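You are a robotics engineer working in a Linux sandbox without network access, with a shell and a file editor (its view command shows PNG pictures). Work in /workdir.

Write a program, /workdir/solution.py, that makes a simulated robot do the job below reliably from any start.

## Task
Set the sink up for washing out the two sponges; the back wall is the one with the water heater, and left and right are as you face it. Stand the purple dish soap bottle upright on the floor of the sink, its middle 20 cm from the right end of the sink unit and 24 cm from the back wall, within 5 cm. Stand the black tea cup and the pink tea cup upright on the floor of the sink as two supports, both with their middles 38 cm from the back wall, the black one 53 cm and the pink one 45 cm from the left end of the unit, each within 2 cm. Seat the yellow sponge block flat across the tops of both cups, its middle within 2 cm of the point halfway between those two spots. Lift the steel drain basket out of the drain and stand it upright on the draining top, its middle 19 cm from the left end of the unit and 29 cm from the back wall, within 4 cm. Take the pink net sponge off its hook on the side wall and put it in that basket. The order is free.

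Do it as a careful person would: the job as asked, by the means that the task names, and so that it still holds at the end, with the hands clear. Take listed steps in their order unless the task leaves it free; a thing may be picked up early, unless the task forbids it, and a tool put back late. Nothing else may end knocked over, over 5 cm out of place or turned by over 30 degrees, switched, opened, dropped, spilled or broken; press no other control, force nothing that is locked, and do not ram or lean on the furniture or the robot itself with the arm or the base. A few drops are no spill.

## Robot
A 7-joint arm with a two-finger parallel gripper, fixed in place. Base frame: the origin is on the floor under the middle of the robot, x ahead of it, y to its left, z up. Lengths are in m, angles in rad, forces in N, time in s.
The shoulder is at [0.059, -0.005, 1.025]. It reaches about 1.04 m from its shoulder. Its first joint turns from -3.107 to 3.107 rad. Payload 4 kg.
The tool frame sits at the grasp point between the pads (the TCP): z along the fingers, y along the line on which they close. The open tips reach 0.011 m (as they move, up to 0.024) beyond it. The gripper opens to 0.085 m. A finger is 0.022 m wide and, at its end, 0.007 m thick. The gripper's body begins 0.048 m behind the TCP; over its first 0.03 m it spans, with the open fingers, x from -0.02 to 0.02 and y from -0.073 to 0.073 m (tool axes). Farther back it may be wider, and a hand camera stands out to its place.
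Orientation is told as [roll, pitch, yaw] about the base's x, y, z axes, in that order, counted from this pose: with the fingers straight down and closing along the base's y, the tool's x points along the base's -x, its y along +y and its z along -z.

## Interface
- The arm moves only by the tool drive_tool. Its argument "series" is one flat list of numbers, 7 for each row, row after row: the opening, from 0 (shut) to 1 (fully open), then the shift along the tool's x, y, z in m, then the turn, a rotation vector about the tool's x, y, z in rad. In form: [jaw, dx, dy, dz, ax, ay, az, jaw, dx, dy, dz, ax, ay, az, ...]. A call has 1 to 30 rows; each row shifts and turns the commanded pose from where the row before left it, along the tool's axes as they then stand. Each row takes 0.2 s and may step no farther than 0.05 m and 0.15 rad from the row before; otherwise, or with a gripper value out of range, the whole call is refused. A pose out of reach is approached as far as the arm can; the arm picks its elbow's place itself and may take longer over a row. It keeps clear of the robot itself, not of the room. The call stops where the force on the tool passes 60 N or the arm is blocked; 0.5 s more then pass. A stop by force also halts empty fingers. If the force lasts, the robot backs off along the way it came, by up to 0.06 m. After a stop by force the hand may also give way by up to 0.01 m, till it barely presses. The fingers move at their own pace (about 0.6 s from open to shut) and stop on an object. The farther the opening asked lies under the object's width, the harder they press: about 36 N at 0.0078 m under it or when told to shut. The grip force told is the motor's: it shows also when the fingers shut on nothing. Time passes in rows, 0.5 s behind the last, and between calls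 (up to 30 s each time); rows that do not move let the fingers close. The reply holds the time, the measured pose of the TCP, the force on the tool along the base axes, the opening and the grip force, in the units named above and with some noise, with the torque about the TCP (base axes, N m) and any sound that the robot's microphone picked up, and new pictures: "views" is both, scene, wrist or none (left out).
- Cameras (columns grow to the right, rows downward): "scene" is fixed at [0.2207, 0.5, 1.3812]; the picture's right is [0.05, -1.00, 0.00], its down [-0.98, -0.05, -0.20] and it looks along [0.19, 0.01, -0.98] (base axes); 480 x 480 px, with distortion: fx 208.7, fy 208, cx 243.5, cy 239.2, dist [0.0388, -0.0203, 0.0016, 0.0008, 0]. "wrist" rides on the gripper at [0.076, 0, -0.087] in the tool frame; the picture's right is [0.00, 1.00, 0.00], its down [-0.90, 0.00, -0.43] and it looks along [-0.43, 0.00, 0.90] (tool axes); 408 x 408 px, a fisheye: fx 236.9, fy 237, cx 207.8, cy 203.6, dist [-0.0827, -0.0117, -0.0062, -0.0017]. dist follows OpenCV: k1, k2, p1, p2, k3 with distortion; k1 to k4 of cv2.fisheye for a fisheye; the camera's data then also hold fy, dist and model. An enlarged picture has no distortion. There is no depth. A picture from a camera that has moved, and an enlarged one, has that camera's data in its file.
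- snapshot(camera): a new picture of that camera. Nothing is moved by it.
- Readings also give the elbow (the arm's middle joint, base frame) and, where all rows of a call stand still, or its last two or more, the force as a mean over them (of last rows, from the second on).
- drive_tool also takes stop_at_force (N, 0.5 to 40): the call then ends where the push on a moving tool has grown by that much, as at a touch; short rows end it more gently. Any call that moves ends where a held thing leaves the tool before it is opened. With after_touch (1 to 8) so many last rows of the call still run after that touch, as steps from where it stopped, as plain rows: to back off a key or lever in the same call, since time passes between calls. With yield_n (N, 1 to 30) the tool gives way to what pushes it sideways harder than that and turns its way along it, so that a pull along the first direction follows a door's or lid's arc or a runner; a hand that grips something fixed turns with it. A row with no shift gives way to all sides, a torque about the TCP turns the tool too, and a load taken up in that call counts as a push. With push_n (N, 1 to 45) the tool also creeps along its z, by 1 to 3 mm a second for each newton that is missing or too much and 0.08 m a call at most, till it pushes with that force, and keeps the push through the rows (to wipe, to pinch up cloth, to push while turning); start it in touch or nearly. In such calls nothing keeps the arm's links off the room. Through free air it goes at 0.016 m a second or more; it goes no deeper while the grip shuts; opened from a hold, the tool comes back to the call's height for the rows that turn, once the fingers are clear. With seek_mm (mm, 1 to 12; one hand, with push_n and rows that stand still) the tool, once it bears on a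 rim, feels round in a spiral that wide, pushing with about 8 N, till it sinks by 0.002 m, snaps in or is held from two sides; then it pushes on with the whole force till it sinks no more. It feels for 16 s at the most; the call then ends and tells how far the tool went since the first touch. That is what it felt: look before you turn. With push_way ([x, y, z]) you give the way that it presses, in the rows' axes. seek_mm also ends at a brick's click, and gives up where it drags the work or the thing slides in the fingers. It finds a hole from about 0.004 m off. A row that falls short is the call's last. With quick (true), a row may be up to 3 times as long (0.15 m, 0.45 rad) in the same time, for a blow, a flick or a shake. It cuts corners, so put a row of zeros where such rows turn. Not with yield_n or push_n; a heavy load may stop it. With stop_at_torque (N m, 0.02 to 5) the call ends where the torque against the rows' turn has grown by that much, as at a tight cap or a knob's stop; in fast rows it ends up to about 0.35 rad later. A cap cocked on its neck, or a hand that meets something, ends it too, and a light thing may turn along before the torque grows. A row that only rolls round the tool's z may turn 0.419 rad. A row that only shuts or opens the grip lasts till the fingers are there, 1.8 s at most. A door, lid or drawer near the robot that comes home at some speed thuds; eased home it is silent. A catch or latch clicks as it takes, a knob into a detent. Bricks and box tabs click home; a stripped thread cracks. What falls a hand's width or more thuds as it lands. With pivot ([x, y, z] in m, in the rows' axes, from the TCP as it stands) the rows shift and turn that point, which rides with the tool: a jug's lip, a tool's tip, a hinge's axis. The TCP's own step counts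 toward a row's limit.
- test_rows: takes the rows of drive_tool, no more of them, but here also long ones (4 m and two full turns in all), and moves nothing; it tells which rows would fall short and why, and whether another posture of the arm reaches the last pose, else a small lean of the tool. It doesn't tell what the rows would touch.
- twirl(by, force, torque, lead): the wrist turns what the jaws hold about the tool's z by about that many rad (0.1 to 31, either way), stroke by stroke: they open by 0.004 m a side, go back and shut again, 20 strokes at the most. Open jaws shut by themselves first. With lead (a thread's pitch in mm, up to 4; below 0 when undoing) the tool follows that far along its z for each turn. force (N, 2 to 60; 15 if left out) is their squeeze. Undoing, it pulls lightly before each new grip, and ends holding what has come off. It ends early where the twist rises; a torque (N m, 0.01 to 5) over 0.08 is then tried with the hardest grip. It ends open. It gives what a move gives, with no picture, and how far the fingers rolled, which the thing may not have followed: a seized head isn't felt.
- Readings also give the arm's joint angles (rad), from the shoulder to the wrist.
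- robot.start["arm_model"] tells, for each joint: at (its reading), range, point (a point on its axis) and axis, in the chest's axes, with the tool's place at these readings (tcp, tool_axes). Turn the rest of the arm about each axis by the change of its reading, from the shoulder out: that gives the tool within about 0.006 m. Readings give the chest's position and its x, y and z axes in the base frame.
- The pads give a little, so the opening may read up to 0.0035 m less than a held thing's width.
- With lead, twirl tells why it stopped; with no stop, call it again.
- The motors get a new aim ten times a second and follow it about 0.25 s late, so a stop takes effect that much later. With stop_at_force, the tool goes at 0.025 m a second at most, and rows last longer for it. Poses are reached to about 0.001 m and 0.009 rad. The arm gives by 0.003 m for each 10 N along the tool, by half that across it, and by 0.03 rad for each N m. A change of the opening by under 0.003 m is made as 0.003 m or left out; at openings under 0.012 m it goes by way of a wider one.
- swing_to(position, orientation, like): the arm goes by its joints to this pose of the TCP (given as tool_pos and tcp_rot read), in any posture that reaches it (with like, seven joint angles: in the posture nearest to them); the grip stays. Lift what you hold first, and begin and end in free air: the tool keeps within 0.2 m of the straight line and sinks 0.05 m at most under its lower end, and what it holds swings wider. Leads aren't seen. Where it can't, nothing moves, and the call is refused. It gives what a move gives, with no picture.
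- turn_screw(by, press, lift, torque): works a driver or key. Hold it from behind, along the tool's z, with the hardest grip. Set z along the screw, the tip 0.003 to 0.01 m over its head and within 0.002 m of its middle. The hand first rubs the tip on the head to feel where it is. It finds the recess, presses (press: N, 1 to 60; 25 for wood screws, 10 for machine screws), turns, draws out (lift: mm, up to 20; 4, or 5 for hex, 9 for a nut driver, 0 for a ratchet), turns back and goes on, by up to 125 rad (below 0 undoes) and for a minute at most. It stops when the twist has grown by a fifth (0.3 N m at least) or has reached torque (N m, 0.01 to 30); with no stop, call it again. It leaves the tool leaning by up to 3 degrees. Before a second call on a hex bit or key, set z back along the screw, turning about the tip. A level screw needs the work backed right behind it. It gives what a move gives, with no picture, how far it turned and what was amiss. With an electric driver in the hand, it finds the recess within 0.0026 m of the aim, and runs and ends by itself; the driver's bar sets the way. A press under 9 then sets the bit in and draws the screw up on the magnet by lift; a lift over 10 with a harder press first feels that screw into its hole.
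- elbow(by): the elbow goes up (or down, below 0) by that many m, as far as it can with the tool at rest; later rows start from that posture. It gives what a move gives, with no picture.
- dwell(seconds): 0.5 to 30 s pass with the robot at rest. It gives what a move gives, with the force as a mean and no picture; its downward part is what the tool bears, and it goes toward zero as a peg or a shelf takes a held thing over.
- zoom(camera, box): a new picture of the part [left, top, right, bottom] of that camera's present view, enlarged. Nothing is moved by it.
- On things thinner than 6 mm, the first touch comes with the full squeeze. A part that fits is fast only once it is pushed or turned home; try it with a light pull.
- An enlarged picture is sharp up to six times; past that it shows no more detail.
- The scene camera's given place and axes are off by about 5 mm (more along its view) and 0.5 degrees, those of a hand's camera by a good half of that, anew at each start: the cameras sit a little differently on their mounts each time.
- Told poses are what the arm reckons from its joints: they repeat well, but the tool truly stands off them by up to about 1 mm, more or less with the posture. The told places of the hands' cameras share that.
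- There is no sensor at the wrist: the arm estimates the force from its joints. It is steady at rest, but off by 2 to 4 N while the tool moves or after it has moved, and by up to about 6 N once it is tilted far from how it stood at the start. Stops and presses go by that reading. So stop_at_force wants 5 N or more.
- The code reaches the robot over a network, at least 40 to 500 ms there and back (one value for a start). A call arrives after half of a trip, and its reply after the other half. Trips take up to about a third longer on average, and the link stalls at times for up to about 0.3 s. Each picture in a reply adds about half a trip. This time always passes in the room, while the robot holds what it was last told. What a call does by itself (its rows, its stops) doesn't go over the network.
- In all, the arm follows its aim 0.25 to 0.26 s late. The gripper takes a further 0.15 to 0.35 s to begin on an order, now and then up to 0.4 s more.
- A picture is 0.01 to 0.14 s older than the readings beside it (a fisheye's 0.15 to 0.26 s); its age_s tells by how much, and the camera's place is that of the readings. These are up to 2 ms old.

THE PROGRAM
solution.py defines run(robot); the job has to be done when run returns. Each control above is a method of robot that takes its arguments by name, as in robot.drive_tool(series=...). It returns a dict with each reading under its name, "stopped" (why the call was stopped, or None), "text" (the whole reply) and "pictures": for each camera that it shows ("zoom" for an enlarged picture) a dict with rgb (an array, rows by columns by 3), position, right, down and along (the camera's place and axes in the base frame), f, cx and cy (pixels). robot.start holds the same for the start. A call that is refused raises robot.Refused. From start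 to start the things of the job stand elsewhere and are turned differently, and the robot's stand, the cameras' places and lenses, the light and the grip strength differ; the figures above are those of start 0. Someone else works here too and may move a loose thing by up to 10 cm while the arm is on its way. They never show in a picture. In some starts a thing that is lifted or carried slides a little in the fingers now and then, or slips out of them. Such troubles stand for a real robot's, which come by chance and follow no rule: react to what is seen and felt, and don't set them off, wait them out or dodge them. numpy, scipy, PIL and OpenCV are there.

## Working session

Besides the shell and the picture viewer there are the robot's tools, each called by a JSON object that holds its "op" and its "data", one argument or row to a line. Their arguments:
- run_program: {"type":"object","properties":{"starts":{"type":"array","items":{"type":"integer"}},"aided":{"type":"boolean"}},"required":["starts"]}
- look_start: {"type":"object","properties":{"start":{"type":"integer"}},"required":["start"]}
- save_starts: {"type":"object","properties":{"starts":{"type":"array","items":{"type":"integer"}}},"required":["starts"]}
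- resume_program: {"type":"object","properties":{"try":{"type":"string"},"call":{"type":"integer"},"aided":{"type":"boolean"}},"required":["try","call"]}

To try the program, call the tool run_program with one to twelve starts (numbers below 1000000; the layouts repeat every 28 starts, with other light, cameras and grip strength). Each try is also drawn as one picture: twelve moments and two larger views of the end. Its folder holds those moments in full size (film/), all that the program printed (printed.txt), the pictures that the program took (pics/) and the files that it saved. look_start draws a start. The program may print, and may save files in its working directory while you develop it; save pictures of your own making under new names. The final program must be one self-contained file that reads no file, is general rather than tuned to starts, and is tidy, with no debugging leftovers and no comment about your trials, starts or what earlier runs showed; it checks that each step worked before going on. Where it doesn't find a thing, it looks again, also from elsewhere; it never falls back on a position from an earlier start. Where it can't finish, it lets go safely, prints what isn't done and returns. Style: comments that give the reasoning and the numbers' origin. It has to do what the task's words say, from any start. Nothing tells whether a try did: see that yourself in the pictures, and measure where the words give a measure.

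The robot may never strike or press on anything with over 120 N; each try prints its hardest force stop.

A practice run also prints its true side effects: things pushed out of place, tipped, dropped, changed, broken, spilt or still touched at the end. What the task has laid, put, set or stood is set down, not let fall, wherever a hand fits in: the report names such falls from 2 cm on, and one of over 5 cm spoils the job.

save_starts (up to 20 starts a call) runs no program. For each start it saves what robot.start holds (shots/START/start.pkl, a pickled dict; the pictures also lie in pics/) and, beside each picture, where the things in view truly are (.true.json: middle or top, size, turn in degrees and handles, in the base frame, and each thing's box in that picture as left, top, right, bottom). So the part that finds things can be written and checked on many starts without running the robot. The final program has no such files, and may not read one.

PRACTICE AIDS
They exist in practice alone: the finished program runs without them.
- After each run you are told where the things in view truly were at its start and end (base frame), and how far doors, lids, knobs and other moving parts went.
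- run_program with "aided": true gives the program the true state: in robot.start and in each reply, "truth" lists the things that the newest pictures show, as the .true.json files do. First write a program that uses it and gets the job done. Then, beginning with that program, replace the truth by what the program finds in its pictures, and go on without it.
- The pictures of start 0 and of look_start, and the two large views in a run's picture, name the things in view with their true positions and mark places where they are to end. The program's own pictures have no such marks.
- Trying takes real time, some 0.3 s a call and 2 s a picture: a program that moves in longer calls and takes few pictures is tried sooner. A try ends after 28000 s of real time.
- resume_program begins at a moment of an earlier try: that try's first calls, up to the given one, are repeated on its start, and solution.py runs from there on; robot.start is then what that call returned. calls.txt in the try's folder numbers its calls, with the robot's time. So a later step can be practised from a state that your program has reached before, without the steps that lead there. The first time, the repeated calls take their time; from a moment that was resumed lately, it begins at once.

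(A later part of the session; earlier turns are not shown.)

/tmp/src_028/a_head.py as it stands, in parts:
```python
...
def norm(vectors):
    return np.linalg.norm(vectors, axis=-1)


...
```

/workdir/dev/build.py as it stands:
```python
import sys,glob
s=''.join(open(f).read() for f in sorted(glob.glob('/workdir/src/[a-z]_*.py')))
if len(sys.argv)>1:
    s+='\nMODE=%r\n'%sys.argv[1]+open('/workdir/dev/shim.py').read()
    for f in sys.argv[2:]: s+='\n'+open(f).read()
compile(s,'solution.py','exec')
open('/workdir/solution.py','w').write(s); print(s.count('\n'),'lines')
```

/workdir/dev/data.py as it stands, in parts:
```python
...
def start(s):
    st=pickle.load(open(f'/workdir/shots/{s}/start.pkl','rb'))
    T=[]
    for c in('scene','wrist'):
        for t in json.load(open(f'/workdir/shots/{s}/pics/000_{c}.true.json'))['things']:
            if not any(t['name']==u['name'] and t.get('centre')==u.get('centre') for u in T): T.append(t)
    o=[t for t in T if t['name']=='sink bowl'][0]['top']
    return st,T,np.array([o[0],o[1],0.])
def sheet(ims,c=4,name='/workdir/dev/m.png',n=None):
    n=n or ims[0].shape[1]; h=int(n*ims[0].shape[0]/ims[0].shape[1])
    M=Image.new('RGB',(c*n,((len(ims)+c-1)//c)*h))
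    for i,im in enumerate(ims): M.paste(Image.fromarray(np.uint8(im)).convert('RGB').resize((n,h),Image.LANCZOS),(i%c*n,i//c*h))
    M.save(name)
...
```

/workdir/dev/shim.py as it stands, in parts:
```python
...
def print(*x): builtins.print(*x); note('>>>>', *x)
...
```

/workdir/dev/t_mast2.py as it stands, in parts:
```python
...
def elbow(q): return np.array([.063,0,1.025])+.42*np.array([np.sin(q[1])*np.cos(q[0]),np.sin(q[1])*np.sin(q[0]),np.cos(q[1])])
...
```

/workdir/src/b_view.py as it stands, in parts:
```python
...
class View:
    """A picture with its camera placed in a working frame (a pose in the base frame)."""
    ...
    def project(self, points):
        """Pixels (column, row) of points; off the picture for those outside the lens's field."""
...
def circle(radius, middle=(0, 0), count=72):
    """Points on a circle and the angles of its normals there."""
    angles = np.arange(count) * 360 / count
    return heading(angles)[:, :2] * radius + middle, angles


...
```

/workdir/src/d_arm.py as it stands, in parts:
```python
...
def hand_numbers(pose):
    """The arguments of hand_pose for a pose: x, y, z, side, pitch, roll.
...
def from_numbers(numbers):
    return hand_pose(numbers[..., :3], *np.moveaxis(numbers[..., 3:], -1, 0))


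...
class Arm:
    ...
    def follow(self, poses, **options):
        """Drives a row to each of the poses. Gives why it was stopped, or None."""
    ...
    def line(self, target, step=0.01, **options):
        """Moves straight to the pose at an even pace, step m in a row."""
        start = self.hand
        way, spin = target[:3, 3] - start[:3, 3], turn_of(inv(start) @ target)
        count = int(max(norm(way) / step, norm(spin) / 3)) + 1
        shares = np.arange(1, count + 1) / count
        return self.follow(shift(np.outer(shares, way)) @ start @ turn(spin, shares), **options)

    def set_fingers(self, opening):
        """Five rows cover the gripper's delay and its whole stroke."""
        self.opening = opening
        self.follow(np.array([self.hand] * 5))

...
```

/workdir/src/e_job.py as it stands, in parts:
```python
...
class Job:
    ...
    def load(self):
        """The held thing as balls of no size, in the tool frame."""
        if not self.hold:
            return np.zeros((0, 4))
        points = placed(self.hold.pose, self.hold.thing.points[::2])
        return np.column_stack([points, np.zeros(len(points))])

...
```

View /workdir/dev/m.png

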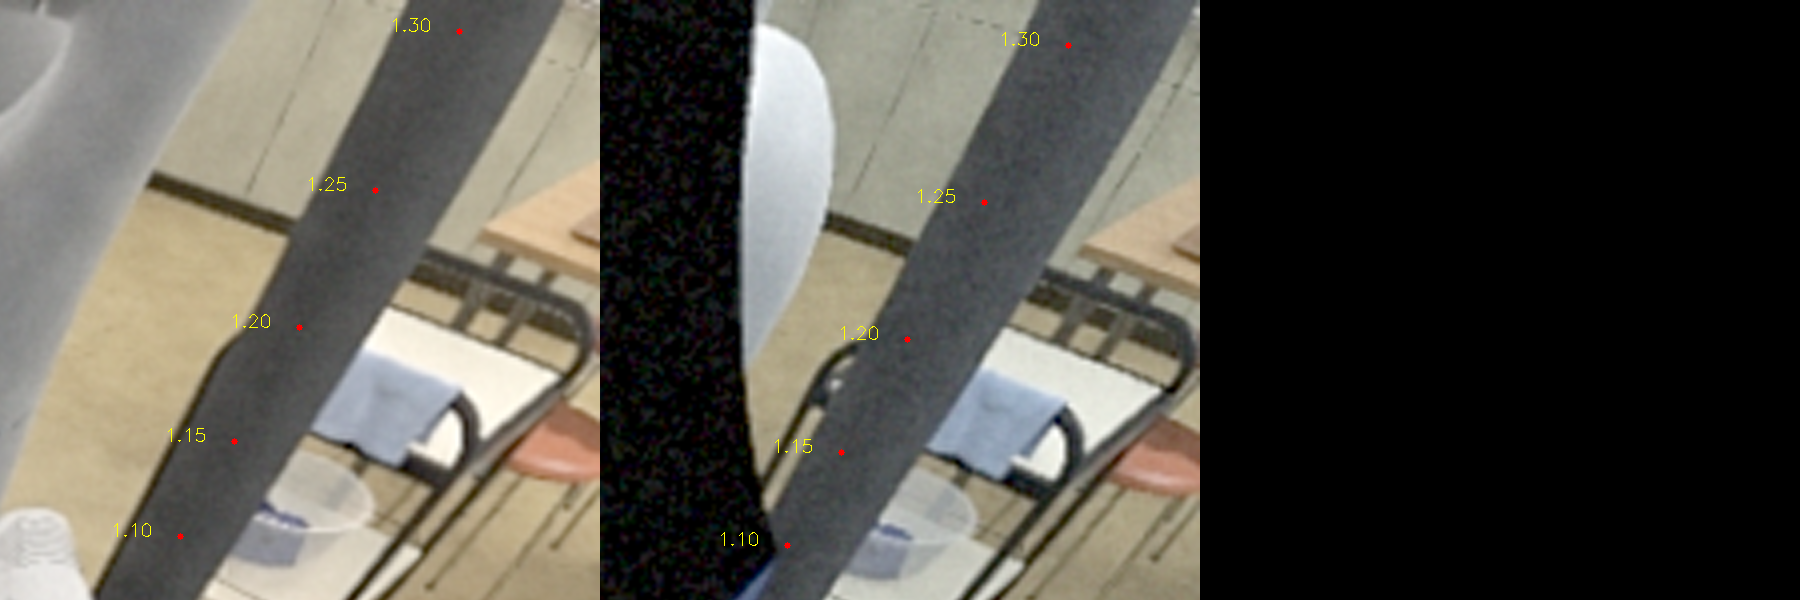

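```bash
cd /workdir; cat > dev/x5.py <<'E'
FRAME=np.array(%s)
def before_run(job):
    a=job.arm; a.frame=FRAME; R=job.robot
    builtins.print(R.start['text'][:700])
    R.start=dict(R.start,arm_model=dict(point=[[0,0,0],[0.0654,0.0007,0]]))
    a.reply=R.dwell(seconds=.5); a.opening=.085
    A=hand_numbers(a.hand); B=np.array([-0.27,-0.142,0.868,80,24,-1.0])
    for s in np.linspace(0,1,9)[1:]:
        a.line(from_numbers(A+s*(B-A)))
        E=np.array(a.reply['elbow'])
        builtins.print(hand_numbers(a.hand).round(3),E,'mast %%.3f'%%norm(E[:2]-[-.04,.19]),a.reply['joint angles'],a.reply['wrist_force'],a.reply['stopped'])
        if a.reply['stopped']: builtins.print(a.reply['text']); break
E
python - <<'E'
import pickle
L=pickle.load(open('/workdir/runs/029_start41/log.pkl','rb')); s=open('/workdir/dev/x5.py').read(); open('/workdir/dev/x5.py','w').write(s%L[20]['frame'].tolist())
E
python dev/build.py log dev/x5.py; sed -n 44,52p runs/028_start30/out.txt >/dev/null; python - <<'E'
exec(open('/workdir/dev/data.py').read())
ims=[]
for s in (2,4,13):
    st,T,o=start(s); im=np.ascontiguousarray(np.uint8((st['pictures']['scene']['rgb']/255.)**.7*255)); v=View(st['pictures']['scene'],np.eye(4))
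    for z in np.arange(.74,1.3,.05):
        p=v.project(np.array([[-.04,.19,z]]))[0]; cv2.circle(im,(int(p[0]),int(p[1])),2,(255,0,0),-1)
    ims.append(im)
sheet(ims,3)
E
```

```text
1645 lines
```

{"op": "resume_program", "data": {
  "try": "029_start41",
  "call": 103,
  "aided": true
}}

```text
start 41: the program ran to its end; ended at 301 s after 9 calls; force stops 0; side effects: yunomi tipped; yunomi was dropped, not set down; tea cup was let fall 16 cm into its place; picture: runs/030_start41/film.png
truly, at the start (base frame, m): dish soap bottle middle [0.155, 0.613, 0.894], turned 27.0 degrees; sink bowl top [0.52, 0.314, 0.64], turned -45.0 degrees; tea cup middle [0.058, 0.646, 0.839], turned -161.0 degrees; tea cup middle [0.177, 0.53, 0.839], turned -45.0 degrees; kitchen sponge middle [0.551, 0.17, 0.655]; drain basket middle [0.556, 0.347, 0.588], turned -25.0 degrees; net sponge middle [0.697, 0.031, 1.163], turned -40.0 degrees; heater outlet lever middle [0.549, 0.374, 0.94], turned to 0.0 degrees (shut 0.0, open 70.0); cold tap spout middle [0.711, 0.38, 0.922], turned to 0.0 degrees (shut 0.0, open 100.0)
truly, at the end (base frame, m): dish soap bottle middle [0.675, 0.258, 0.734], turned -27.0 degrees; sink bowl top [0.52, 0.314, 0.64], turned -45.0 degrees; tea cup middle [0.058, 0.646, 0.839], turned -161.0 degrees; tea cup middle [0.499, 0.397, 0.67], turned 62.0 degrees; kitchen sponge middle [0.551, 0.17, 0.655]; drain basket middle [0.556, 0.347, 0.588], turned -25.0 degrees; draining top top [0.162, 0.615, 0.8], turned -45.0 degrees; net sponge middle [0.697, 0.031, 1.163], turned -40.0 degrees; heater outlet hose middle [0.518, 0.488, 0.988], turned to 0.0 degrees (shut 0.0, open 40.0); heater outlet lever middle [0.549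, 0.374, 0.94], turned to 0.0 degrees (shut 0.0, open 70.0); heater capacity slider middle [0.494, 0.612, 1.018], slid to 0.032 (shut 0.0, open 0.032); heater ignition button middle [0.486, 0.557, 1.093], slid to -0.0 (shut 0.0, open 0.005); heater temperature dial middle [0.497, 0.568, 1.093], turned to 100.0 degrees (shut 0.0, open 200.0); spare gas cock middle [0.33, 0.801, 0.897], turned to 0.0 degrees (shut 0.0, open 90.0); drain lid middle [0.25, 0.842, 0.813], turned -20.0 degrees; heater battery drawer middle [0.427, 0.745, 1.076], slid to 0.0 (shut 0.0, open 0.085)
truly, parts that move: heater outlet lever turns from 0 (shut) to 70 (open) degrees: 0 at the start, 0 to 0 on the way, 0 at the end; cold tap spout turns from 0 (shut) to 100 (open) degrees: 0 at the start, 0 to 0 on the way, 0 at the end; heater outlet hose turns from 0 (shut) to 40 (open) degrees: 0 at the start, 0 to 0 on the way, 0 at the end; heater ignition button slides from 0 (shut) to 5 (open) mm: -0 at the start, -0 to -0 on the way, -0 at the end; heater temperature dial turns from 0 (shut) to 200 (open) degrees: 100 at the start, 100 to 100 on the way, 100 at the end; heater capacity slider slides from 0 (shut) to 32 (open) mm: 32 at the start, 32 to 32 on the way, 32 at the end; heater battery drawer slides from 0 (shut) to 85 (open) mm: 0 at the start, 0 to 0 on the way, 0 at the end; spare gas cock turns from 0 (shut) to 90 (open) degrees: 0 at the start, 0 to 0 on the way, 0 at the end
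time_s: 274.7
tool_pos: [0.2546, 0.4058, 0.8541]
tcp_rot: [-0.026, 0.359, -1.885]
wrist_force: [0.2, -1.9, 0.0]
ft_torque: [0.2, 0.17, 0.03]
finger_gap: 0.028
grasp_force: 0.0
joint angles: [1.339, 0.436, 0.375, 2.155, -0.878, 0.344, 1.04]
elbow: [0.1071, 0.1739, 1.405]
joints allow a turn about the tool's z of: [4.538, -4.014]
chest position: [0.0001, 0.0001, 1.0248]
chest axes: [[1.0, 0.0, 0.0], [0.0, 1.0, 0.0], [0.0, 0.0, 1.0]]
[ -0.248  -0.128   0.857 113.018  21.2     0.875] [0.093  0.1739 1.4069] mast 0.134 [1.415, 0.428, 0.421, 2.173, -0.855, 0.304, 0.909] [3.6, -3.3, 3.2] None
[ -0.25   -0.13    0.858 108.166  21.314   0.382] [0.076  0.1781 1.4059] mast 0.117 [1.515, 0.431, 0.499, 2.18, -0.826, 0.288, 0.768] [6.2, -6.0, 4.0] None
[ -0.252  -0.131   0.86  104.331  21.371   0.109] [0.055 0.184 1.403] mast 0.095 [1.632, 0.443, 0.607, 2.183, -0.827, 0.295, 0.672] [9.2, -10.7, 7.7] None
[-0.257 -0.133  0.863 98.396 22.517  0.217] [0.0421 0.1819 1.4039] mast 0.082 [1.707, 0.442, 0.637, 2.19, -0.712, 0.257, 0.421] [11.1, -12.0, 13.1] None
[-0.272 -0.138  0.861 94.524 22.691  1.14 ] [0.0469 0.179  1.4051] mast 0.088 [1.677, 0.433, 0.522, 2.185, -0.414, 0.213, 0.009] [0.5, -0.5, 1.0] None
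[-0.264 -0.138  0.864 89.446 23.033 -0.108] [0.045  0.176  1.4069] mast 0.086 [1.691, 0.428, 0.506, 2.171, -0.066, 0.234, -0.431] [-0.3, -0.9, 1.1] None
[-0.268 -0.14   0.867 84.489 23.664 -0.756] [0.048  0.175  1.4071] mast 0.089 [1.676, 0.424, 0.417, 2.152, 0.309, 0.279, -0.92] [-0.8, -1.6, 1.2] None
[-0.27  -0.142  0.867 80.37  23.608 -1.242] [0.0491 0.1779 1.406 ] mast 0.090 [1.667, 0.431, 0.365, 2.126, 0.429, 0.344, -1.131] [0.4, -1.2, 0.9] None
```

View /workdir/dev/m.png

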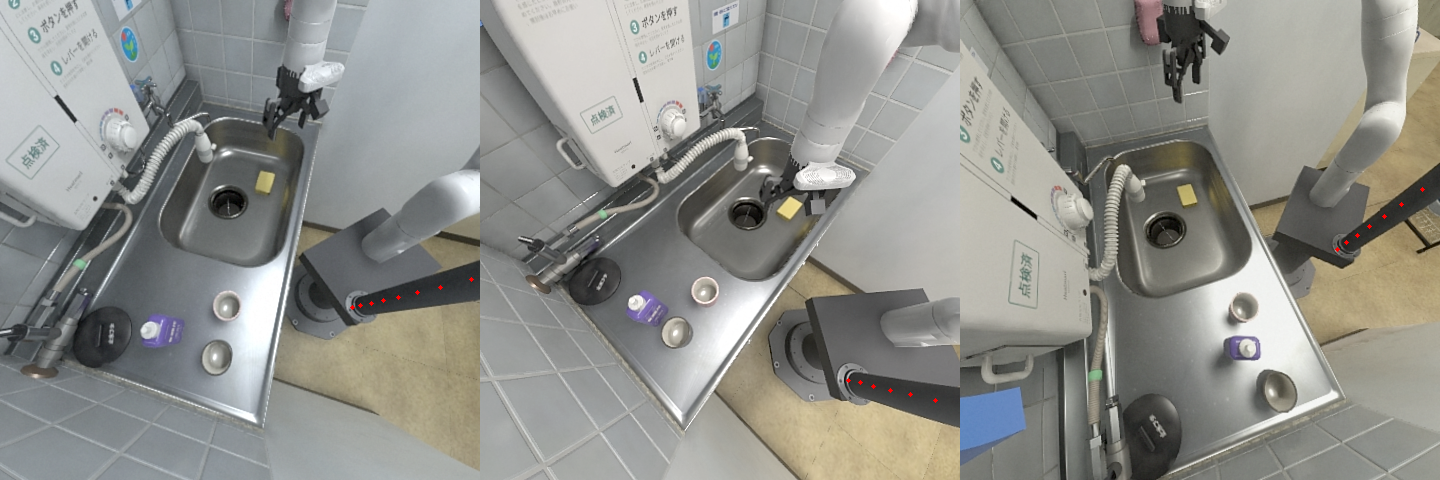

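```bash
cd /workdir; grep -n "" runs/028_start30/calls.txt | sed -n '1,3p;53,57p;165,168p'; cat > dev/x6.py <<'E'
def before_run(job):
    R=job.robot; builtins.print(R.start['text'][:420])
    for by in (-.02,-.02,-.02):
        r=R.r.elbow(by=by); E=np.array(r['elbow']); builtins.print(E,'mast %.3f'%norm(E[:2]-[-.04,.19]),r['joint angles'],r['wrist_force'],r['stopped'], r['text'][:200].split('\n')[0])
E
python dev/build.py log dev/x6.py
```

```text
1:1 7.9 s swing_to
2:2 11.0 s drive_tool
3:3 14.1 s drive_tool
53:53 106.8 s snapshot
54:54 108.6 s drive_tool
55:55 108.8 s snapshot
56:56 111.5 s drive_tool
57:57 113.8 s drive_tool
165:165 312.5 s drive_tool
166:166 315.0 s drive_tool
167:167 317.4 s drive_tool
168:168 320.1 s elbow
1637 lines
```

{"op": "resume_program", "data": {
  "try": "028_start30",
  "call": 167,
  "aided": true
}}

```text
start 30: the program ran to its end; ended at 322 s after 3 calls; force stops 0; side effects: yunomi tipped; picture: runs/031_start30/film.png
truly, at the start (base frame, m): dish soap bottle middle [0.136, 0.646, 0.894], turned -36.0 degrees; sink bowl top [0.485, 0.279, 0.64], turned -45.0 degrees; tea cup middle [0.035, 0.573, 0.839], turned -45.0 degrees; tea cup middle [0.116, 0.505, 0.839], turned 2.0 degrees; kitchen sponge middle [0.516, 0.134, 0.655]; drain basket middle [0.52, 0.311, 0.588], turned -25.0 degrees; draining top top [0.127, 0.58, 0.8], turned -45.0 degrees; net sponge middle [0.662, -0.005, 1.163], turned -40.0 degrees; heater outlet hose middle [0.483, 0.453, 0.988], turned to 0.0 degrees (shut 0.0, open 40.0); heater ignition button middle [0.451, 0.522, 1.093], slid to -0.0 (shut 0.0, open 0.005); heater temperature dial middle [0.462, 0.533, 1.093], turned to 100.0 degrees (shut 0.0, open 200.0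); cold tap spout middle [0.676, 0.344, 0.922], turned to 0.0 degrees (shut 0.0, open 100.0); heater water valve middle [0.655, 0.47, 1.049], turned to 180.0 degrees (shut 0.0, open 180.0); cold tap handle middle [0.693, 0.431, 1.042], turned to 0.0 degrees (shut 0.0, open 150.0); heater capacity slider middle [0.459, 0.576, 1.018], slid to 0.032 (shut 0.0, open 0.032)
truly, at the end (base frame, m): dish soap bottle middle [0.65, 0.215, 0.734], turned -33.0 degrees; sink bowl top [0.485, 0.279, 0.64], turned -45.0 degrees; tea cup middle [0.168, 0.481, 0.83], turned -79.0 degrees; tea cup middle [0.333, 0.334, 0.679], turned -17.0 degrees; kitchen sponge middle [0.516, 0.134, 0.655]; drain basket middle [0.52, 0.311, 0.588], turned -25.0 degrees; draining top top [0.127, 0.58, 0.8], turned -45.0 degrees; net sponge middle [0.662, -0.005, 1.163], turned -40.0 degrees; heater outlet hose middle [0.483, 0.453, 0.988], turned to 0.0 degrees (shut 0.0, open 40.0); heater ignition button middle [0.451, 0.522, 1.093], slid to -0.0 (shut 0.0, open 0.005); heater temperature dial middle [0.462, 0.533, 1.093], turned to 100.0 degrees (shut 0.0, open 200.0); cold tap spout middle [0.676, 0.344, 0.922], turned to 0.0 degrees (shut 0.0, open 100.0); spare gas cock middle [0.295, 0.766, 0.897], turned to 0.0 degrees (shut 0.0, open 90.0); heater battery drawer middle [0.392, 0.71, 1.076], slid to 0.0 (shut 0.0, open 0.085); heater water valve middle [0.655, 0.47, 1.049], turned to 180.0 degrees (shut 0.0, open 180.0); drain lid middle [0.215, 0.806, 0.813], turned -20.0 degrees
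truly, parts that move: heater outlet hose turns from 0 (shut) to 40 (open) degrees: 0 at the start, 0 to 0 on the way, 0 at the end; heater ignition button slides from 0 (shut) to 5 (open) mm: -0 at the start, -0 to -0 on the way, -0 at the end; heater temperature dial turns from 0 (shut) to 200 (open) degrees: 100 at the start, 100 to 100 on the way, 100 at the end; cold tap spout turns from 0 (shut) to 100 (open) degrees: 0 at the start, 0 to 0 on the way, 0 at the end; heater water valve turns from 0 (shut) to 180 (open) degrees: 180 at the start, 180 to 180 on the way, 180 at the end; cold tap handle turns from 0 (shut) to 150 (open) degrees: 0 at the start, 0 to 0 on the way, 0 at the end; heater capacity slider slides from 0 (shut) to 32 (open) mm: 32 at the start, 32 to 32 on the way, 32 at the end; heater battery drawer slides from 0 (shut) to 85 (open) mm: 0 at the start, 0 to 0 on the way, 0 at the end
time_s: 318.8
tool_pos: [0.2989, 0.377, 0.811]
tcp_rot: [0.012, 0.393, -2.862]
wrist_force: [-0.2, 0.5, -0.9]
ft_torque: [0.01, -0.23, 0.05]
finger_gap: 0.0853
grasp_force: 0.0
joint angles: [1.88, 0.763, 0.965, 2.128, -0.906, 0.38, -0.047]
elbow: [-0.0221, 0.283, 1.326]
joints allow a turn about the tool's z of: [0.349, -5.061]
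chest position: [0.0, -0.0001, 1.0249]
chest axes: [[1.0, 0.0, 0.0], [0.0, 1.0, 0.0], [0.
[-0.0302  0.2872  1.3191] mast 0.098 [1.902, 0.782, 1.004, 2.128, -0.96, 0.408, 0.002] [-0.7, -1.1, -2.0] None time_s: 319.8
[-0.038   0.2908  1.312 ] mast 0.101 [1.923, 0.805, 1.045, 2.128, -1.014, 0.44, 0.051] [-0.5, -1.3, -1.3] None time_s: 320.9
[-0.038   0.2908  1.312 ] mast 0.101 [1.923, 0.805, 1.045, 2.128, -1.014, 0.44, 0.051] [-0.5, -1.2, -1.2] None time_s: 321.9
```

```bash
cd /workdir; python - <<'E'
s=open('/workdir/dev/x5.py').read(); s=s[:s.index("    a.reply=R.dwell")].replace("    builtins.print(R.start['text'][:700])\n","")
s+='''    a.reply=R.dwell(seconds=.5); a.set_fingers(0.0); a.set_fingers(.085)
    A=hand_numbers(a.hand); B=np.array([-0.265,-0.140,0.870,88,23,-0.8])
    sh=np.linspace(0,1,10)[1:]; e=sh**2*(3-2*sh)
    a.follow(from_numbers(A+e[:,None]*(B-A)))
    E=np.array(a.reply['elbow'])
    builtins.print(hand_numbers(a.hand).round(3),E,'mast %.3f'%norm(E[:2]-[-.04,.19]),a.reply['joint angles'],a.reply['wrist_force'],a.reply['stopped'])
    for k in range(4):
        r=R.r.elbow(by=-.01); E=np.array(r['elbow']); builtins.print(E,'mast %.3f'%norm(E[:2]-[-.04,.19]),r['joint angles'],r['wrist_force'],r['stopped'])
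'''
open('/workdir/dev/x5.py','w').write(s)
E
python dev/build.py log dev/x5.py
```

```text
1645 lines
```

{"op": "resume_program", "data": {
  "try": "029_start41",
  "call": 103
}}

```text
start 41: the program ran to its end; ended at 294 s after 8 calls; force stops 0; side effects: yunomi tipped; yunomi was dropped, not set down; tea cup was let fall 15 cm into its place; picture: runs/032_start41/film.png
truly, at the start (base frame, m): dish soap bottle middle [0.155, 0.613, 0.894], turned 27.0 degrees; sink bowl top [0.52, 0.314, 0.64], turned -45.0 degrees; tea cup middle [0.058, 0.646, 0.839], turned -161.0 degrees; tea cup middle [0.177, 0.53, 0.839], turned -45.0 degrees; kitchen sponge middle [0.551, 0.17, 0.655]; drain basket middle [0.556, 0.347, 0.588], turned -25.0 degrees; net sponge middle [0.697, 0.031, 1.163], turned -40.0 degrees; heater outlet lever middle [0.549, 0.374, 0.94], turned to 0.0 degrees (shut 0.0, open 70.0); cold tap spout middle [0.711, 0.38, 0.922], turned to 0.0 degrees (shut 0.0, open 100.0)
truly, at the end (base frame, m): dish soap bottle middle [0.675, 0.258, 0.734], turned -27.0 degrees; sink bowl top [0.52, 0.314, 0.64], turned -45.0 degrees; tea cup middle [0.058, 0.646, 0.839], turned -161.0 degrees; tea cup middle [0.455, 0.353, 0.67], turned -105.0 degrees; kitchen sponge middle [0.551, 0.17, 0.655]; drain basket middle [0.556, 0.347, 0.588], turned -25.0 degrees; draining top top [0.162, 0.615, 0.8], turned -45.0 degrees; net sponge middle [0.697, 0.031, 1.163], turned -40.0 degrees; heater outlet hose middle [0.518, 0.488, 0.988], turned to 0.0 degrees (shut 0.0, open 40.0); heater outlet lever middle [0.549, 0.374, 0.94], turned to 0.0 degrees (shut 0.0, open 70.0); heater capacity slider middle [0.494, 0.612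, 1.018], slid to 0.032 (shut 0.0, open 0.032); heater ignition button middle [0.486, 0.557, 1.093], slid to -0.0 (shut 0.0, open 0.005); heater temperature dial middle [0.497, 0.568, 1.093], turned to 100.0 degrees (shut 0.0, open 200.0); spare gas cock middle [0.33, 0.801, 0.897], turned to 0.0 degrees (shut 0.0, open 90.0); drain lid middle [0.25, 0.842, 0.813], turned -20.0 degrees; heater battery drawer middle [0.427, 0.745, 1.076], slid to 0.0 (shut 0.0, open 0.085)
truly, parts that move: heater outlet lever turns from 0 (shut) to 70 (open) degrees: 0 at the start, 0 to 0 on the way, 0 at the end; cold tap spout turns from 0 (shut) to 100 (open) degrees: 0 at the start, 0 to 0 on the way, 0 at the end; heater outlet hose turns from 0 (shut) to 40 (open) degrees: 0 at the start, 0 to 0 on the way, 0 at the end; heater capacity slider slides from 0 (shut) to 32 (open) mm: 32 at the start, 32 to 32 on the way, 32 at the end; heater ignition button slides from 0 (shut) to 5 (open) mm: -0 at the start, -0 to -0 on the way, -0 at the end; heater temperature dial turns from 0 (shut) to 200 (open) degrees: 100 at the start, 100 to 100 on the way, 100 at the end; spare gas cock turns from 0 (shut) to 90 (open) degrees: 0 at the start, 0 to 0 on the way, 0 at the end; heater battery drawer slides from 0 (shut) to 85 (open) mm: 0 at the start, 0 to 0 on the way, 0 at the end
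[-0.265 -0.139  0.87  88.104 22.919 -0.759] [0.046  0.172  1.4091] mast 0.088 [1.688, 0.415, 0.471, 2.155, 0.103, 0.274, -0.63] [-1.1, -0.9, 1.1] None
[0.1771 0.142  1.4031] mast 0.222 [0.915, 0.459, -0.543, 2.126, 1.086, 0.541, -1.564] [-1.5, 0.2, 1.2] None
[0.1939 0.1389 1.398 ] mast 0.239 [0.84, 0.487, -0.651, 2.124, 1.143, 0.592, -1.613] [-1.4, 0.6, 1.4] None
[0.217  0.1371 1.3899] mast 0.262 [0.752, 0.529, -0.782, 2.121, 1.206, 0.663, -1.665] [-0.8, 0.7, 1.3] None
[0.2399 0.136  1.3801] mast 0.285 [0.681, 0.578, -0.901, 2.119, 1.262, 0.74, -1.709] [-0.5, 0.6, 2.0] None
```

```bash
cd /workdir && wc -l src/*.py && cat src/e_job.py
```

```text
  108 src/a_head.py
  245 src/b_view.py
  478 src/c_things.py
  265 src/d_arm.py
  440 src/e_job.py
 1536 total


# ------------------------------------------------------------------------------------------------
# The job
# ------------------------------------------------------------------------------------------------
STAND_OFF = 0.09        # from here the camera has the whole thing in view and the tips are clear
SURVEY = [hand_pose([-0.05, -0.21, 1.04], 90.0, 27.0),      # the bowl
          hand_pose([-0.33, -0.12, 1.07], 140.0, 30.0),     # the draining top
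          hand_pose([0.09, -0.10, 1.15], 10.0, 68.0)]        # the right wall
PLACES = [(-0.48, -0.08, TOP_Z), (-0.45, 0.1, TOP_Z), (-0.15, 0, FLOOR_Z), (0.15, 0, FLOOR_Z)]


def effort(start, ends):
    """What it costs the hand to go from one pose to others: 1 for a metre or 300 degrees' turn."""
    change = hand_numbers(ends) - hand_numbers(start)
    return norm(change[:, :3]) + np.abs(change[:, 3]) / 300


class Job:
    def __init__(self, robot):
        self.robot, self.arm = robot, Arm(robot)
        cups = [Cup("pink cup", PINK_SPOT, pink=True), Cup("black cup", BLACK_SPOT, pink=False)]
        basket = Basket("drain basket")
        # The tall bottle goes first; the cups then clear the top for the basket.
        self.things = [Bottle("soap bottle"), *cups, basket, Net("net sponge", basket),
                       Block("yellow sponge", cups)]
        self.hold = None

    def run(self):
        try:
            self.find_unit()
            self.survey()
            for _ in range(4):
                for thing in self.things:
                    self.settle(thing)
                self.survey()
                if not self.undone():
                    break
            self.go(HOME)
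        except (Trouble, self.robot.Refused) as trouble:
            print(f"Stopped: {trouble}")
        print(f"Not done: {', '.join(self.undone())}" if self.undone() else "All is in place.")

    def undone(self):
        return [t.name for t in self.things if t.lost or not t.done()]

    def settle(self, thing):
        """Brings one thing to its place, with several attempts."""
        for _ in range(8):
            if thing.lost and not self.search(thing):
                return
            if thing.done() or any(s.lost or not s.done() for s in thing.supports):
                return
            handled = self.in_the_way(thing) or thing
            try:
                self.move(handled, aside=handled is not thing)
            except (Trouble, self.robot.Refused) as trouble:
                print(f"{handled.name}: {trouble}")
                handled.lost = True     # whatever went wrong, it is worth a new look
                if self.hold:
                    self.put_aside()

    # ---- Looking ------------------------------------------------------------------------------
    def find_unit(self):
        """A first guess leads the hand over the bowl, where the whole rim has to bear it out."""
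        shots = [(self.robot.start["pictures"]["wrist"], self.arm.gap)]
        for _ in range(3):
            self.arm.frame = guess_sink([View(picture, np.eye(4), gap) for picture, gap in shots])
            picture, gap = shots[0]
            self.arm.frame = self.arm.frame @ fit_sink(View(picture, self.arm.frame, gap))[0]
            self.arm.swing_home()
            self.go(SURVEY[0])
            view = self.arm.look()
            correction, score = fit_sink(view)
            if score > 0.55:
                self.arm.frame = self.arm.frame @ correction
                return
            shots = [(view.picture, view.gap), *shots,
                     (self.robot.snapshot(camera="scene")["pictures"]["scene"], None)]
        raise Trouble("the sink unit was not found")

    def locate(self, thing, view, slack=0.0):
        """Whether the view shows the thing.

        With slack, the view is a chance one, from afar or of a part of the thing. It then undoes
        what is known only if the thing is off by over that much and fits far better there.
        """
        depth = np.inf if thing.lost else norm(thing.middle - view.position) + 0.04
        view = view.without([other for other in self.others(thing)
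                             if not other.lost and norm(other.middle - view.position) < depth])
        pose = thing.find(view)
        if pose is None:
            return False
        if slack and not thing.lost:
            old, new = thing.score(view, np.array([thing.pose, pose]))
            if norm(pose[:3, 3] - thing.pose[:3, 3]) < slack or new < old + 0.25:
                return True
        thing.pose, thing.lost = pose, False
        return True

    def observe(self, things):
        """Takes a picture and gives those of the things that it shows."""
        view = self.arm.look()
        return [thing for thing in things if self.locate(thing, view, slack=0.014)]

    def survey(self):
        """Looks the unit over. What is not seen, or seems to have left its goal, counts as lost
        and will get a closer look. A thing that rests in its place vouches for its supports."""
        finished = [thing for thing in self.things if not thing.lost and thing.done()]
        unseen = [t for t in self.things if not any(t in top.supports for top in finished)]
        for pose in SURVEY:
            if unseen:
                self.go(pose)
                seen = self.observe(unseen)
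                unseen = [thing for thing in unseen if thing not in seen]
        for thing in unseen + [thing for thing in finished if not thing.done()]:
            thing.lost = True

    def search(self, thing):
        """Looks for all that is lost: where this thing was last, then all over the unit from two
        sides. Gives whether this one was found."""
        hints = {lost: [] for lost in (*self.others(thing), thing) if lost.lost}
        first = [] if thing.pose is None else self.viewpoints(thing.middle, 0.2)
        rest = [pose for place in PLACES for pose in self.viewpoints(place, 0.28)]
        for pose in (*first, *SURVEY, *rest):
            # There are viewpoints enough to leave out one that cannot be reached.
            with contextlib.suppress(Trouble, self.robot.Refused):
                self.go(pose)
                view = self.arm.look()
                for sought in hints:
                    self.recover(sought, view, hints[sought])
            if not any(sought.lost for sought in hints):
                break
        return not thing.lost

    def recover(self, thing, view, hints):
        """A dark patch in the steel can pass for a thing that lies, but not twice at one place."""
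        last = thing.pose
        if thing.lost and self.locate(thing, view) and thing.lies():
            if all(norm(thing.pose[:3, 3] - hint) > 0.025 for hint in hints):
                hints.append(thing.pose[:3, 3])
                thing.pose, thing.lost = last, True

    def viewpoints(self, point, distance):
        """The two sides from which the hand can best look at the point, each at its best pitch."""
        sides, pitches = np.arange(0, 181, 45), np.array([[10], [30], [60]])
        poses = backed(hand_pose(point, sides, pitches), distance)
        costs = self.hardship(poses, [FULL_GAP], self.others()) + [[0.1], [0], [0.5]]
        return [poses[costs[:, i].argmin(), i] for i in np.argsort(costs.min(0))[:2]
                if np.isfinite(costs[:, i].min())]

    # ---- Choosing and moving ------------------------------------------------------------------
    def others(self, *left_out):
        """The things to keep clear of; a lost one still counts where it was last."""
        held = self.hold and self.hold.thing
        return [t for t in self.things if t.pose is not None and t not in (held, *left_out)]

    def load(self):
        """The held thing as balls of no size, in the tool frame."""
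        if not self.hold:
            return np.zeros((0, 4))
        points = placed(self.hold.pose, self.hold.thing.points[::2])
        return np.column_stack([points, np.zeros(len(points))])

    def go(self, pose):
        """Takes the hand to a pose. If it is stopped, it looks round from HOME and tries again."""
        if norm(pose - self.arm.hand).max() < 0.002:
            return
        if self.arm.twisted() and not self.hold and not self.travel(STRAIGHT):
            with contextlib.suppress(self.robot.Refused):
                self.arm.swing_home()       # only a straight wrist unwinds without a wide swing
        stopped = self.travel(pose)
        if stopped and not self.travel(HOME):
            self.observe([thing for thing in self.others() if not thing.lost])
            stopped = self.travel(pose)
        if stopped:
            raise Trouble(stopped)

    def travel(self, pose):
        balls = np.vstack([hand_balls(self.arm.gap), self.load()])
        stopped = self.arm.travel(pose, balls, self.others(), pace=0.8 if self.hold else 1.0)
        if stopped and self.hold:
            self.check_hold()
        return stopped

    def hardship(self, poses, gaps, things):
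        """How hard it is for the hand to work at these poses, coming and going along its z."""
        balls = np.vstack([hand_balls(gap) for gap in gaps])
        line = backed(poses[..., None, :, :], np.linspace(0, STAND_OFF, 4))
        room = clearances(line, balls, things)
        # The fingers have to go near the ground; thicker parts should keep farther off.
        wanted = np.maximum(1.3 * balls[:, 3], 0.012)
        tight = (np.maximum(1 - room / wanted, 0) ** 2).max((-1, -2))
        awkward = self.arm.awkwardness(line).max(-1)
        return np.where((tight > 1) | (awkward > 1.5), np.inf, 3 * tight + 3 * awkward)

    def best_grip(self, thing, goals, left_out=()):
        """The grip that suits best both where the thing is and where it is to go, or None."""
        choices, obstacles = [], self.others(thing, *thing.supports, *left_out)
        for grip, width, cost in thing.grips():
            pick, gaps = thing.pose @ grip, (thing.opening, width)
            cost += self.hardship(pick, gaps, obstacles)
            if np.isfinite(cost):
                costs = self.place_costs(thing, goals, grip, pick, gaps, obstacles)
                choices.append((cost + costs.min(initial=np.inf), grip, width))
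        cost, *choice = min(choices, key=lambda choice: choice[0], default=[np.inf])
        return choice if np.isfinite(cost) else None

    def best_place(self, goals):
        """The hand's pose for the best of the held thing's goals."""
        thing, grip = self.hold.thing, inv(self.hold.pose)
        costs = self.place_costs(thing, goals, grip, self.arm.hand, (thing.opening, self.arm.gap),
                                 self.others(*thing.supports))
        if not np.isfinite(costs).any():
            raise Trouble("no room for the hand at the goal")
        return goals[costs.argmin()] @ grip

    def place_costs(self, thing, goals, grip, start, gaps, obstacles):
        places = goals @ grip
        return (self.hardship(places, gaps, obstacles) + effort(start, places)
                + 1.5 * thing.moves_left(goals))

    def above(self, pose):
        """The lowest pose straight over this one from which the held thing is free to travel."""
        poses = shift(np.outer(np.arange(0.04, 0.16, 0.01), UP)) @ pose
        room = clearances(poses, self.load(), self.others()).min(-1)
        return poses[np.argmax(room >= min(0.025, room.max() - 0.003))]

    def in_the_way(self, thing):
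        """What rests on the thing or at its goal, else a neighbour that leaves the hand no room."""
        others = self.others(thing, *thing.supports)
        points = placed(np.array([shift(0.01 * UP) @ thing.pose, thing.goals()[0]]), thing.points)
        found = [other for other in others if other.distance(points).min() < 0.002]
        goals = self.next_poses(thing, aside=False)
        if not found and not self.best_grip(thing, goals):
            found = [other for other in others if self.best_grip(thing, goals, [other])]
        return found[0] if found else None

    def next_poses(self, thing, aside):
        """Where the thing may be taken. One that lies may first have to be stood up elsewhere, or
        even laid down where there is more room."""
        poses = [self.free_poses(thing, thing.rests()[0]) if aside else thing.goals()]
        if thing.lies():
            poses += [self.free_poses(thing, rest)
                      for rest in (thing.rests()[0], thing.nearest_rest(thing.pose))]
        return np.concatenate(poses)

    def free_poses(self, thing, rest):
        """Poses for the thing on flat ground that is clear of the others and of the goals."""
        spots = plane_grid([(LEFT_END + RIGHT_END) / 2, 0, 0], [0.48, 0.24], 0.04).reshape(-1, 3)
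        spots[:, 2] = ground_z(spots)
        free = (np.abs(inside_bowl(spots)) > 0.07) & (spots[:, 1] > FRONT_EDGE + 0.07)
        free &= (room_distance(spots + 0.07 * UP) > 0.065) & (norm(spots[:, :2] - DRAIN) > 0.13)
        for other in self.others(thing):
            free &= other.distance(spots + 0.03 * UP) > 0.08
        for other in self.things:
            free &= norm(spots - other.spot) > 0.11
        poses = shift(spots[free])[:, None] @ turn(UP, np.arange(0, 360, 30)) @ rest
        poses = poses.reshape(-1, 4, 4)
        if len(poses) and tilt_of(rest) > 45:
            # To stand it up from there, the hand has to fit in with its camera at the top end.
            ends = placed(poses, UP[None] * 0.75 * thing.height)[:, 0]
            hands = hand_pose(ends + 0.015 * UP, bearing(poses[:, :3, 2]), -20.0)
            poses = poses[self.hardship(hands, [FULL_GAP], self.others(thing)) < 0.5]
        return poses

    # ---- Handling -----------------------------------------------------------------------------
    def move(self, thing, aside=False):
        """Takes the thing to its goal, or else out of the way."""
        goals = self.pick(thing, aside)
        self.lift()
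        place = self.best_place(goals)
        if thing.supports and not thing.moves_left(place @ self.hold.pose):
            self.check_supports(place)
            goals = thing.goals()
        self.carry(goals)
        self.let_go()
        if not self.locate(thing, self.arm.look()):
            thing.lost = True

    def pick(self, thing, aside):
        """Grips the thing, and gives the poses that it may be taken to."""
        for _ in range(5):
            if thing.lost and not self.search(thing):
                raise Trouble("not found")
            goals = self.next_poses(thing, aside)
            choice = self.best_grip(thing, goals)
            if not choice:
                raise Trouble("no room for the hand")
            grip, width = choice
            self.arm.opening = thing.opening
            self.go(backed(thing.pose @ grip, STAND_OFF))
            if self.close_in(thing, grip):
                break
        else:
            raise Trouble("could not get the fingers round it")
        self.arm.set_fingers(thing.squeeze)
        if abs(self.arm.gap - width) > min(0.008, 0.6 * width) or not self.arm.holding():
            self.withdraw(thing)
            raise Trouble("the fingers did not close on it")
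        hand = self.arm.hand
        thing.pose = shift(hand[:3, 1] * (inv(grip) - inv(hand) @ thing.pose)[1, 3]) @ thing.pose
        self.hold = Hold(thing, hand, self.arm.look())      # the fingers have centred it
        return goals

    def close_in(self, thing, grip):
        """Brings the fingers round the thing in stages, with a look at each: it may be moved at
        any time. Backs off and gives False if it is no longer where the hand is going."""
        start = self.arm.hand
        for distance, slack in ((STAND_OFF / 2, 0.02), (0, 0.008)):
            if not self.grip_is_open(thing, grip, slack):
                break
            if self.arm.line(backed(thing.pose @ grip, distance), step=0.005, stop_at_force=10):
                break
        else:
            if self.grip_is_open(thing, grip, 0.007):
                return True
        self.arm.line(start)
        return False

    def grip_is_open(self, thing, grip, slack):
        """Looks whether the thing is still in place, within slack, and no other is in the way."""
        expected, view = thing.pose @ grip, self.arm.look()
        if not self.locate(thing, view):
            thing.lost = True
            return False
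        for other in self.others(thing):
            if not other.lost and norm(other.middle - thing.middle) < 0.25:
                self.locate(other, view, slack=0.02)
        change = inv(expected) @ thing.pose @ grip
        obstacles = self.others(thing, *thing.supports)
        room = clearances(thing.pose @ grip, hand_balls(self.arm.gap), obstacles).min()
        shifted, turned = norm(change[:3, 3]), norm(turn_of(change))
        return shifted < slack and turned < 10 + 500 * slack and room > -0.003

    def check_hold(self):
        """Measures how the thing now sits in the fingers."""
        thing = self.hold.thing
        if not self.arm.holding():
            pose, self.hold = self.arm.hand @ self.hold.pose, None
            thing.pose = thing.at_rest(pose, ground_z(pose[:3, 3]))
            for other in self.others():     # it may have knocked against its neighbours
                other.lost |= norm((other.middle - thing.middle)[:2]) < 0.17
            self.withdraw(thing)
            raise Trouble("it slipped out of the fingers")
        self.hold.update(self.arm.hand, self.arm.look())

    def lift(self):
        thing, start = self.hold.thing, self.arm.hand
        if thing.way_off():
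            self.unhook([shift(step) @ start for step in thing.way_off()])
            return
        stopped = self.arm.line(self.above(start))
        self.check_hold()
        if stopped or self.hold.slide > 0.015:
            way_back = (thing.pose - self.arm.hand @ self.hold.pose)[:3, 3]
            self.set_down(shift(way_back) @ self.arm.hand)
            self.let_go()
            raise Trouble("it did not come up well, so it is gripped anew")

    def unhook(self, poses):
        """A ring that stays on its hook pulls with over 10 N at the end; the noise is up to 4 N."""
        start, before = self.arm.hand, np.array(self.arm.reply["wrist_force"])
        for pose in poses:
            self.arm.line(pose, step=0.003)
        if self.arm.holding() and norm(self.arm.reply["wrist_force"] - before) > 8:
            self.arm.line(start, step=0.003)
            thing, self.hold = self.hold.thing, None
            self.withdraw(thing)
            raise Trouble("it did not come off the hook")
        self.check_hold()

    def check_supports(self, place):
        """Looks at what the held thing is to go on: that too may have been moved. From 14 cm short
        of the goal and with the hand upright, the camera sees past the thing."""
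        supports, side = self.hold.thing.supports, hand_numbers(place)[3]
        self.go(hand_pose(place[:3, 3] + 0.13 * UP - 0.14 * heading(side), side, 15.0))
        self.observe(supports)
        if not all(support.done() for support in supports):
            raise Trouble("what it goes on is out of place")

    def carry(self, goals):
        for _ in range(4):
            self.go(self.above(self.best_place(goals)))
            before = self.hold.pose
            self.check_hold()
            if norm((self.hold.pose - before)[:3, 3]) < 0.012:
                break
        self.set_down(self.best_place(goals))

    def set_down(self, target):
        self.arm.line(shift(UP * (self.arm.hand[2, 3] - target[2, 3])) @ target)
        if not self.lower(target) or self.arm.hand[2, 3] > target[2, 3] + 0.02:
            self.arm.line(self.above(target))
            raise Trouble("did not feel the ground where it should be")

    def lower(self, target):
        """Lowers the held thing to about that pose, and gives whether something then bears it.
        A sponge gives too little force to be felt, and goes just to its height."""
        soft, heights = self.hold.thing.soft, [np.inf]
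        deepest = shift(-UP * (0.002 if soft else 0.02 + self.hold.slide)) @ target
        for _ in range(4):
            stopped = self.arm.line(deepest, step=0.0025, stop_at_force=7)
            if not self.arm.holding():
                self.check_hold()
            if not stopped or "blocked" in stopped:
                return soft and not stopped
            # An early stop may be noise in the force; a second one at the same height is not.
            heights.append(self.arm.hand[2, 3] - target[2, 3])
            if heights[-1] < 0.004 or heights[-2] - heights[-1] < 0.002:
                return True
        return False

    def let_go(self):
        thing = self.hold.thing
        thing.pose, self.hold = thing.at_rest(self.arm.hand @ self.hold.pose), None
        self.withdraw(thing)

    def withdraw(self, thing):
        self.arm.set_fingers(thing.opening)
        self.arm.line(backed(self.arm.hand, STAND_OFF), step=0.015)

    def put_aside(self):
        """Gets rid of the held thing without a fall: on a free spot, else on what is under it."""
        thing = self.hold.thing
        thing.pose = self.arm.hand @ self.hold.pose
        try:
            self.carry(self.free_poses(thing, thing.rests()[0]))
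        except (Trouble, self.robot.Refused):
            if not self.hold:
                return
            self.arm.raise_elbow()
            points = placed(self.arm.hand, self.load()[:, :3])
            if not self.lower(shift(-UP * (points[:, 2] - ground_z(points)).min()) @ self.arm.hand):
                raise Trouble(f"the {thing.name} cannot be let go without a fall") from None
        self.let_go()


def run(robot):
    Job(robot).run()
```

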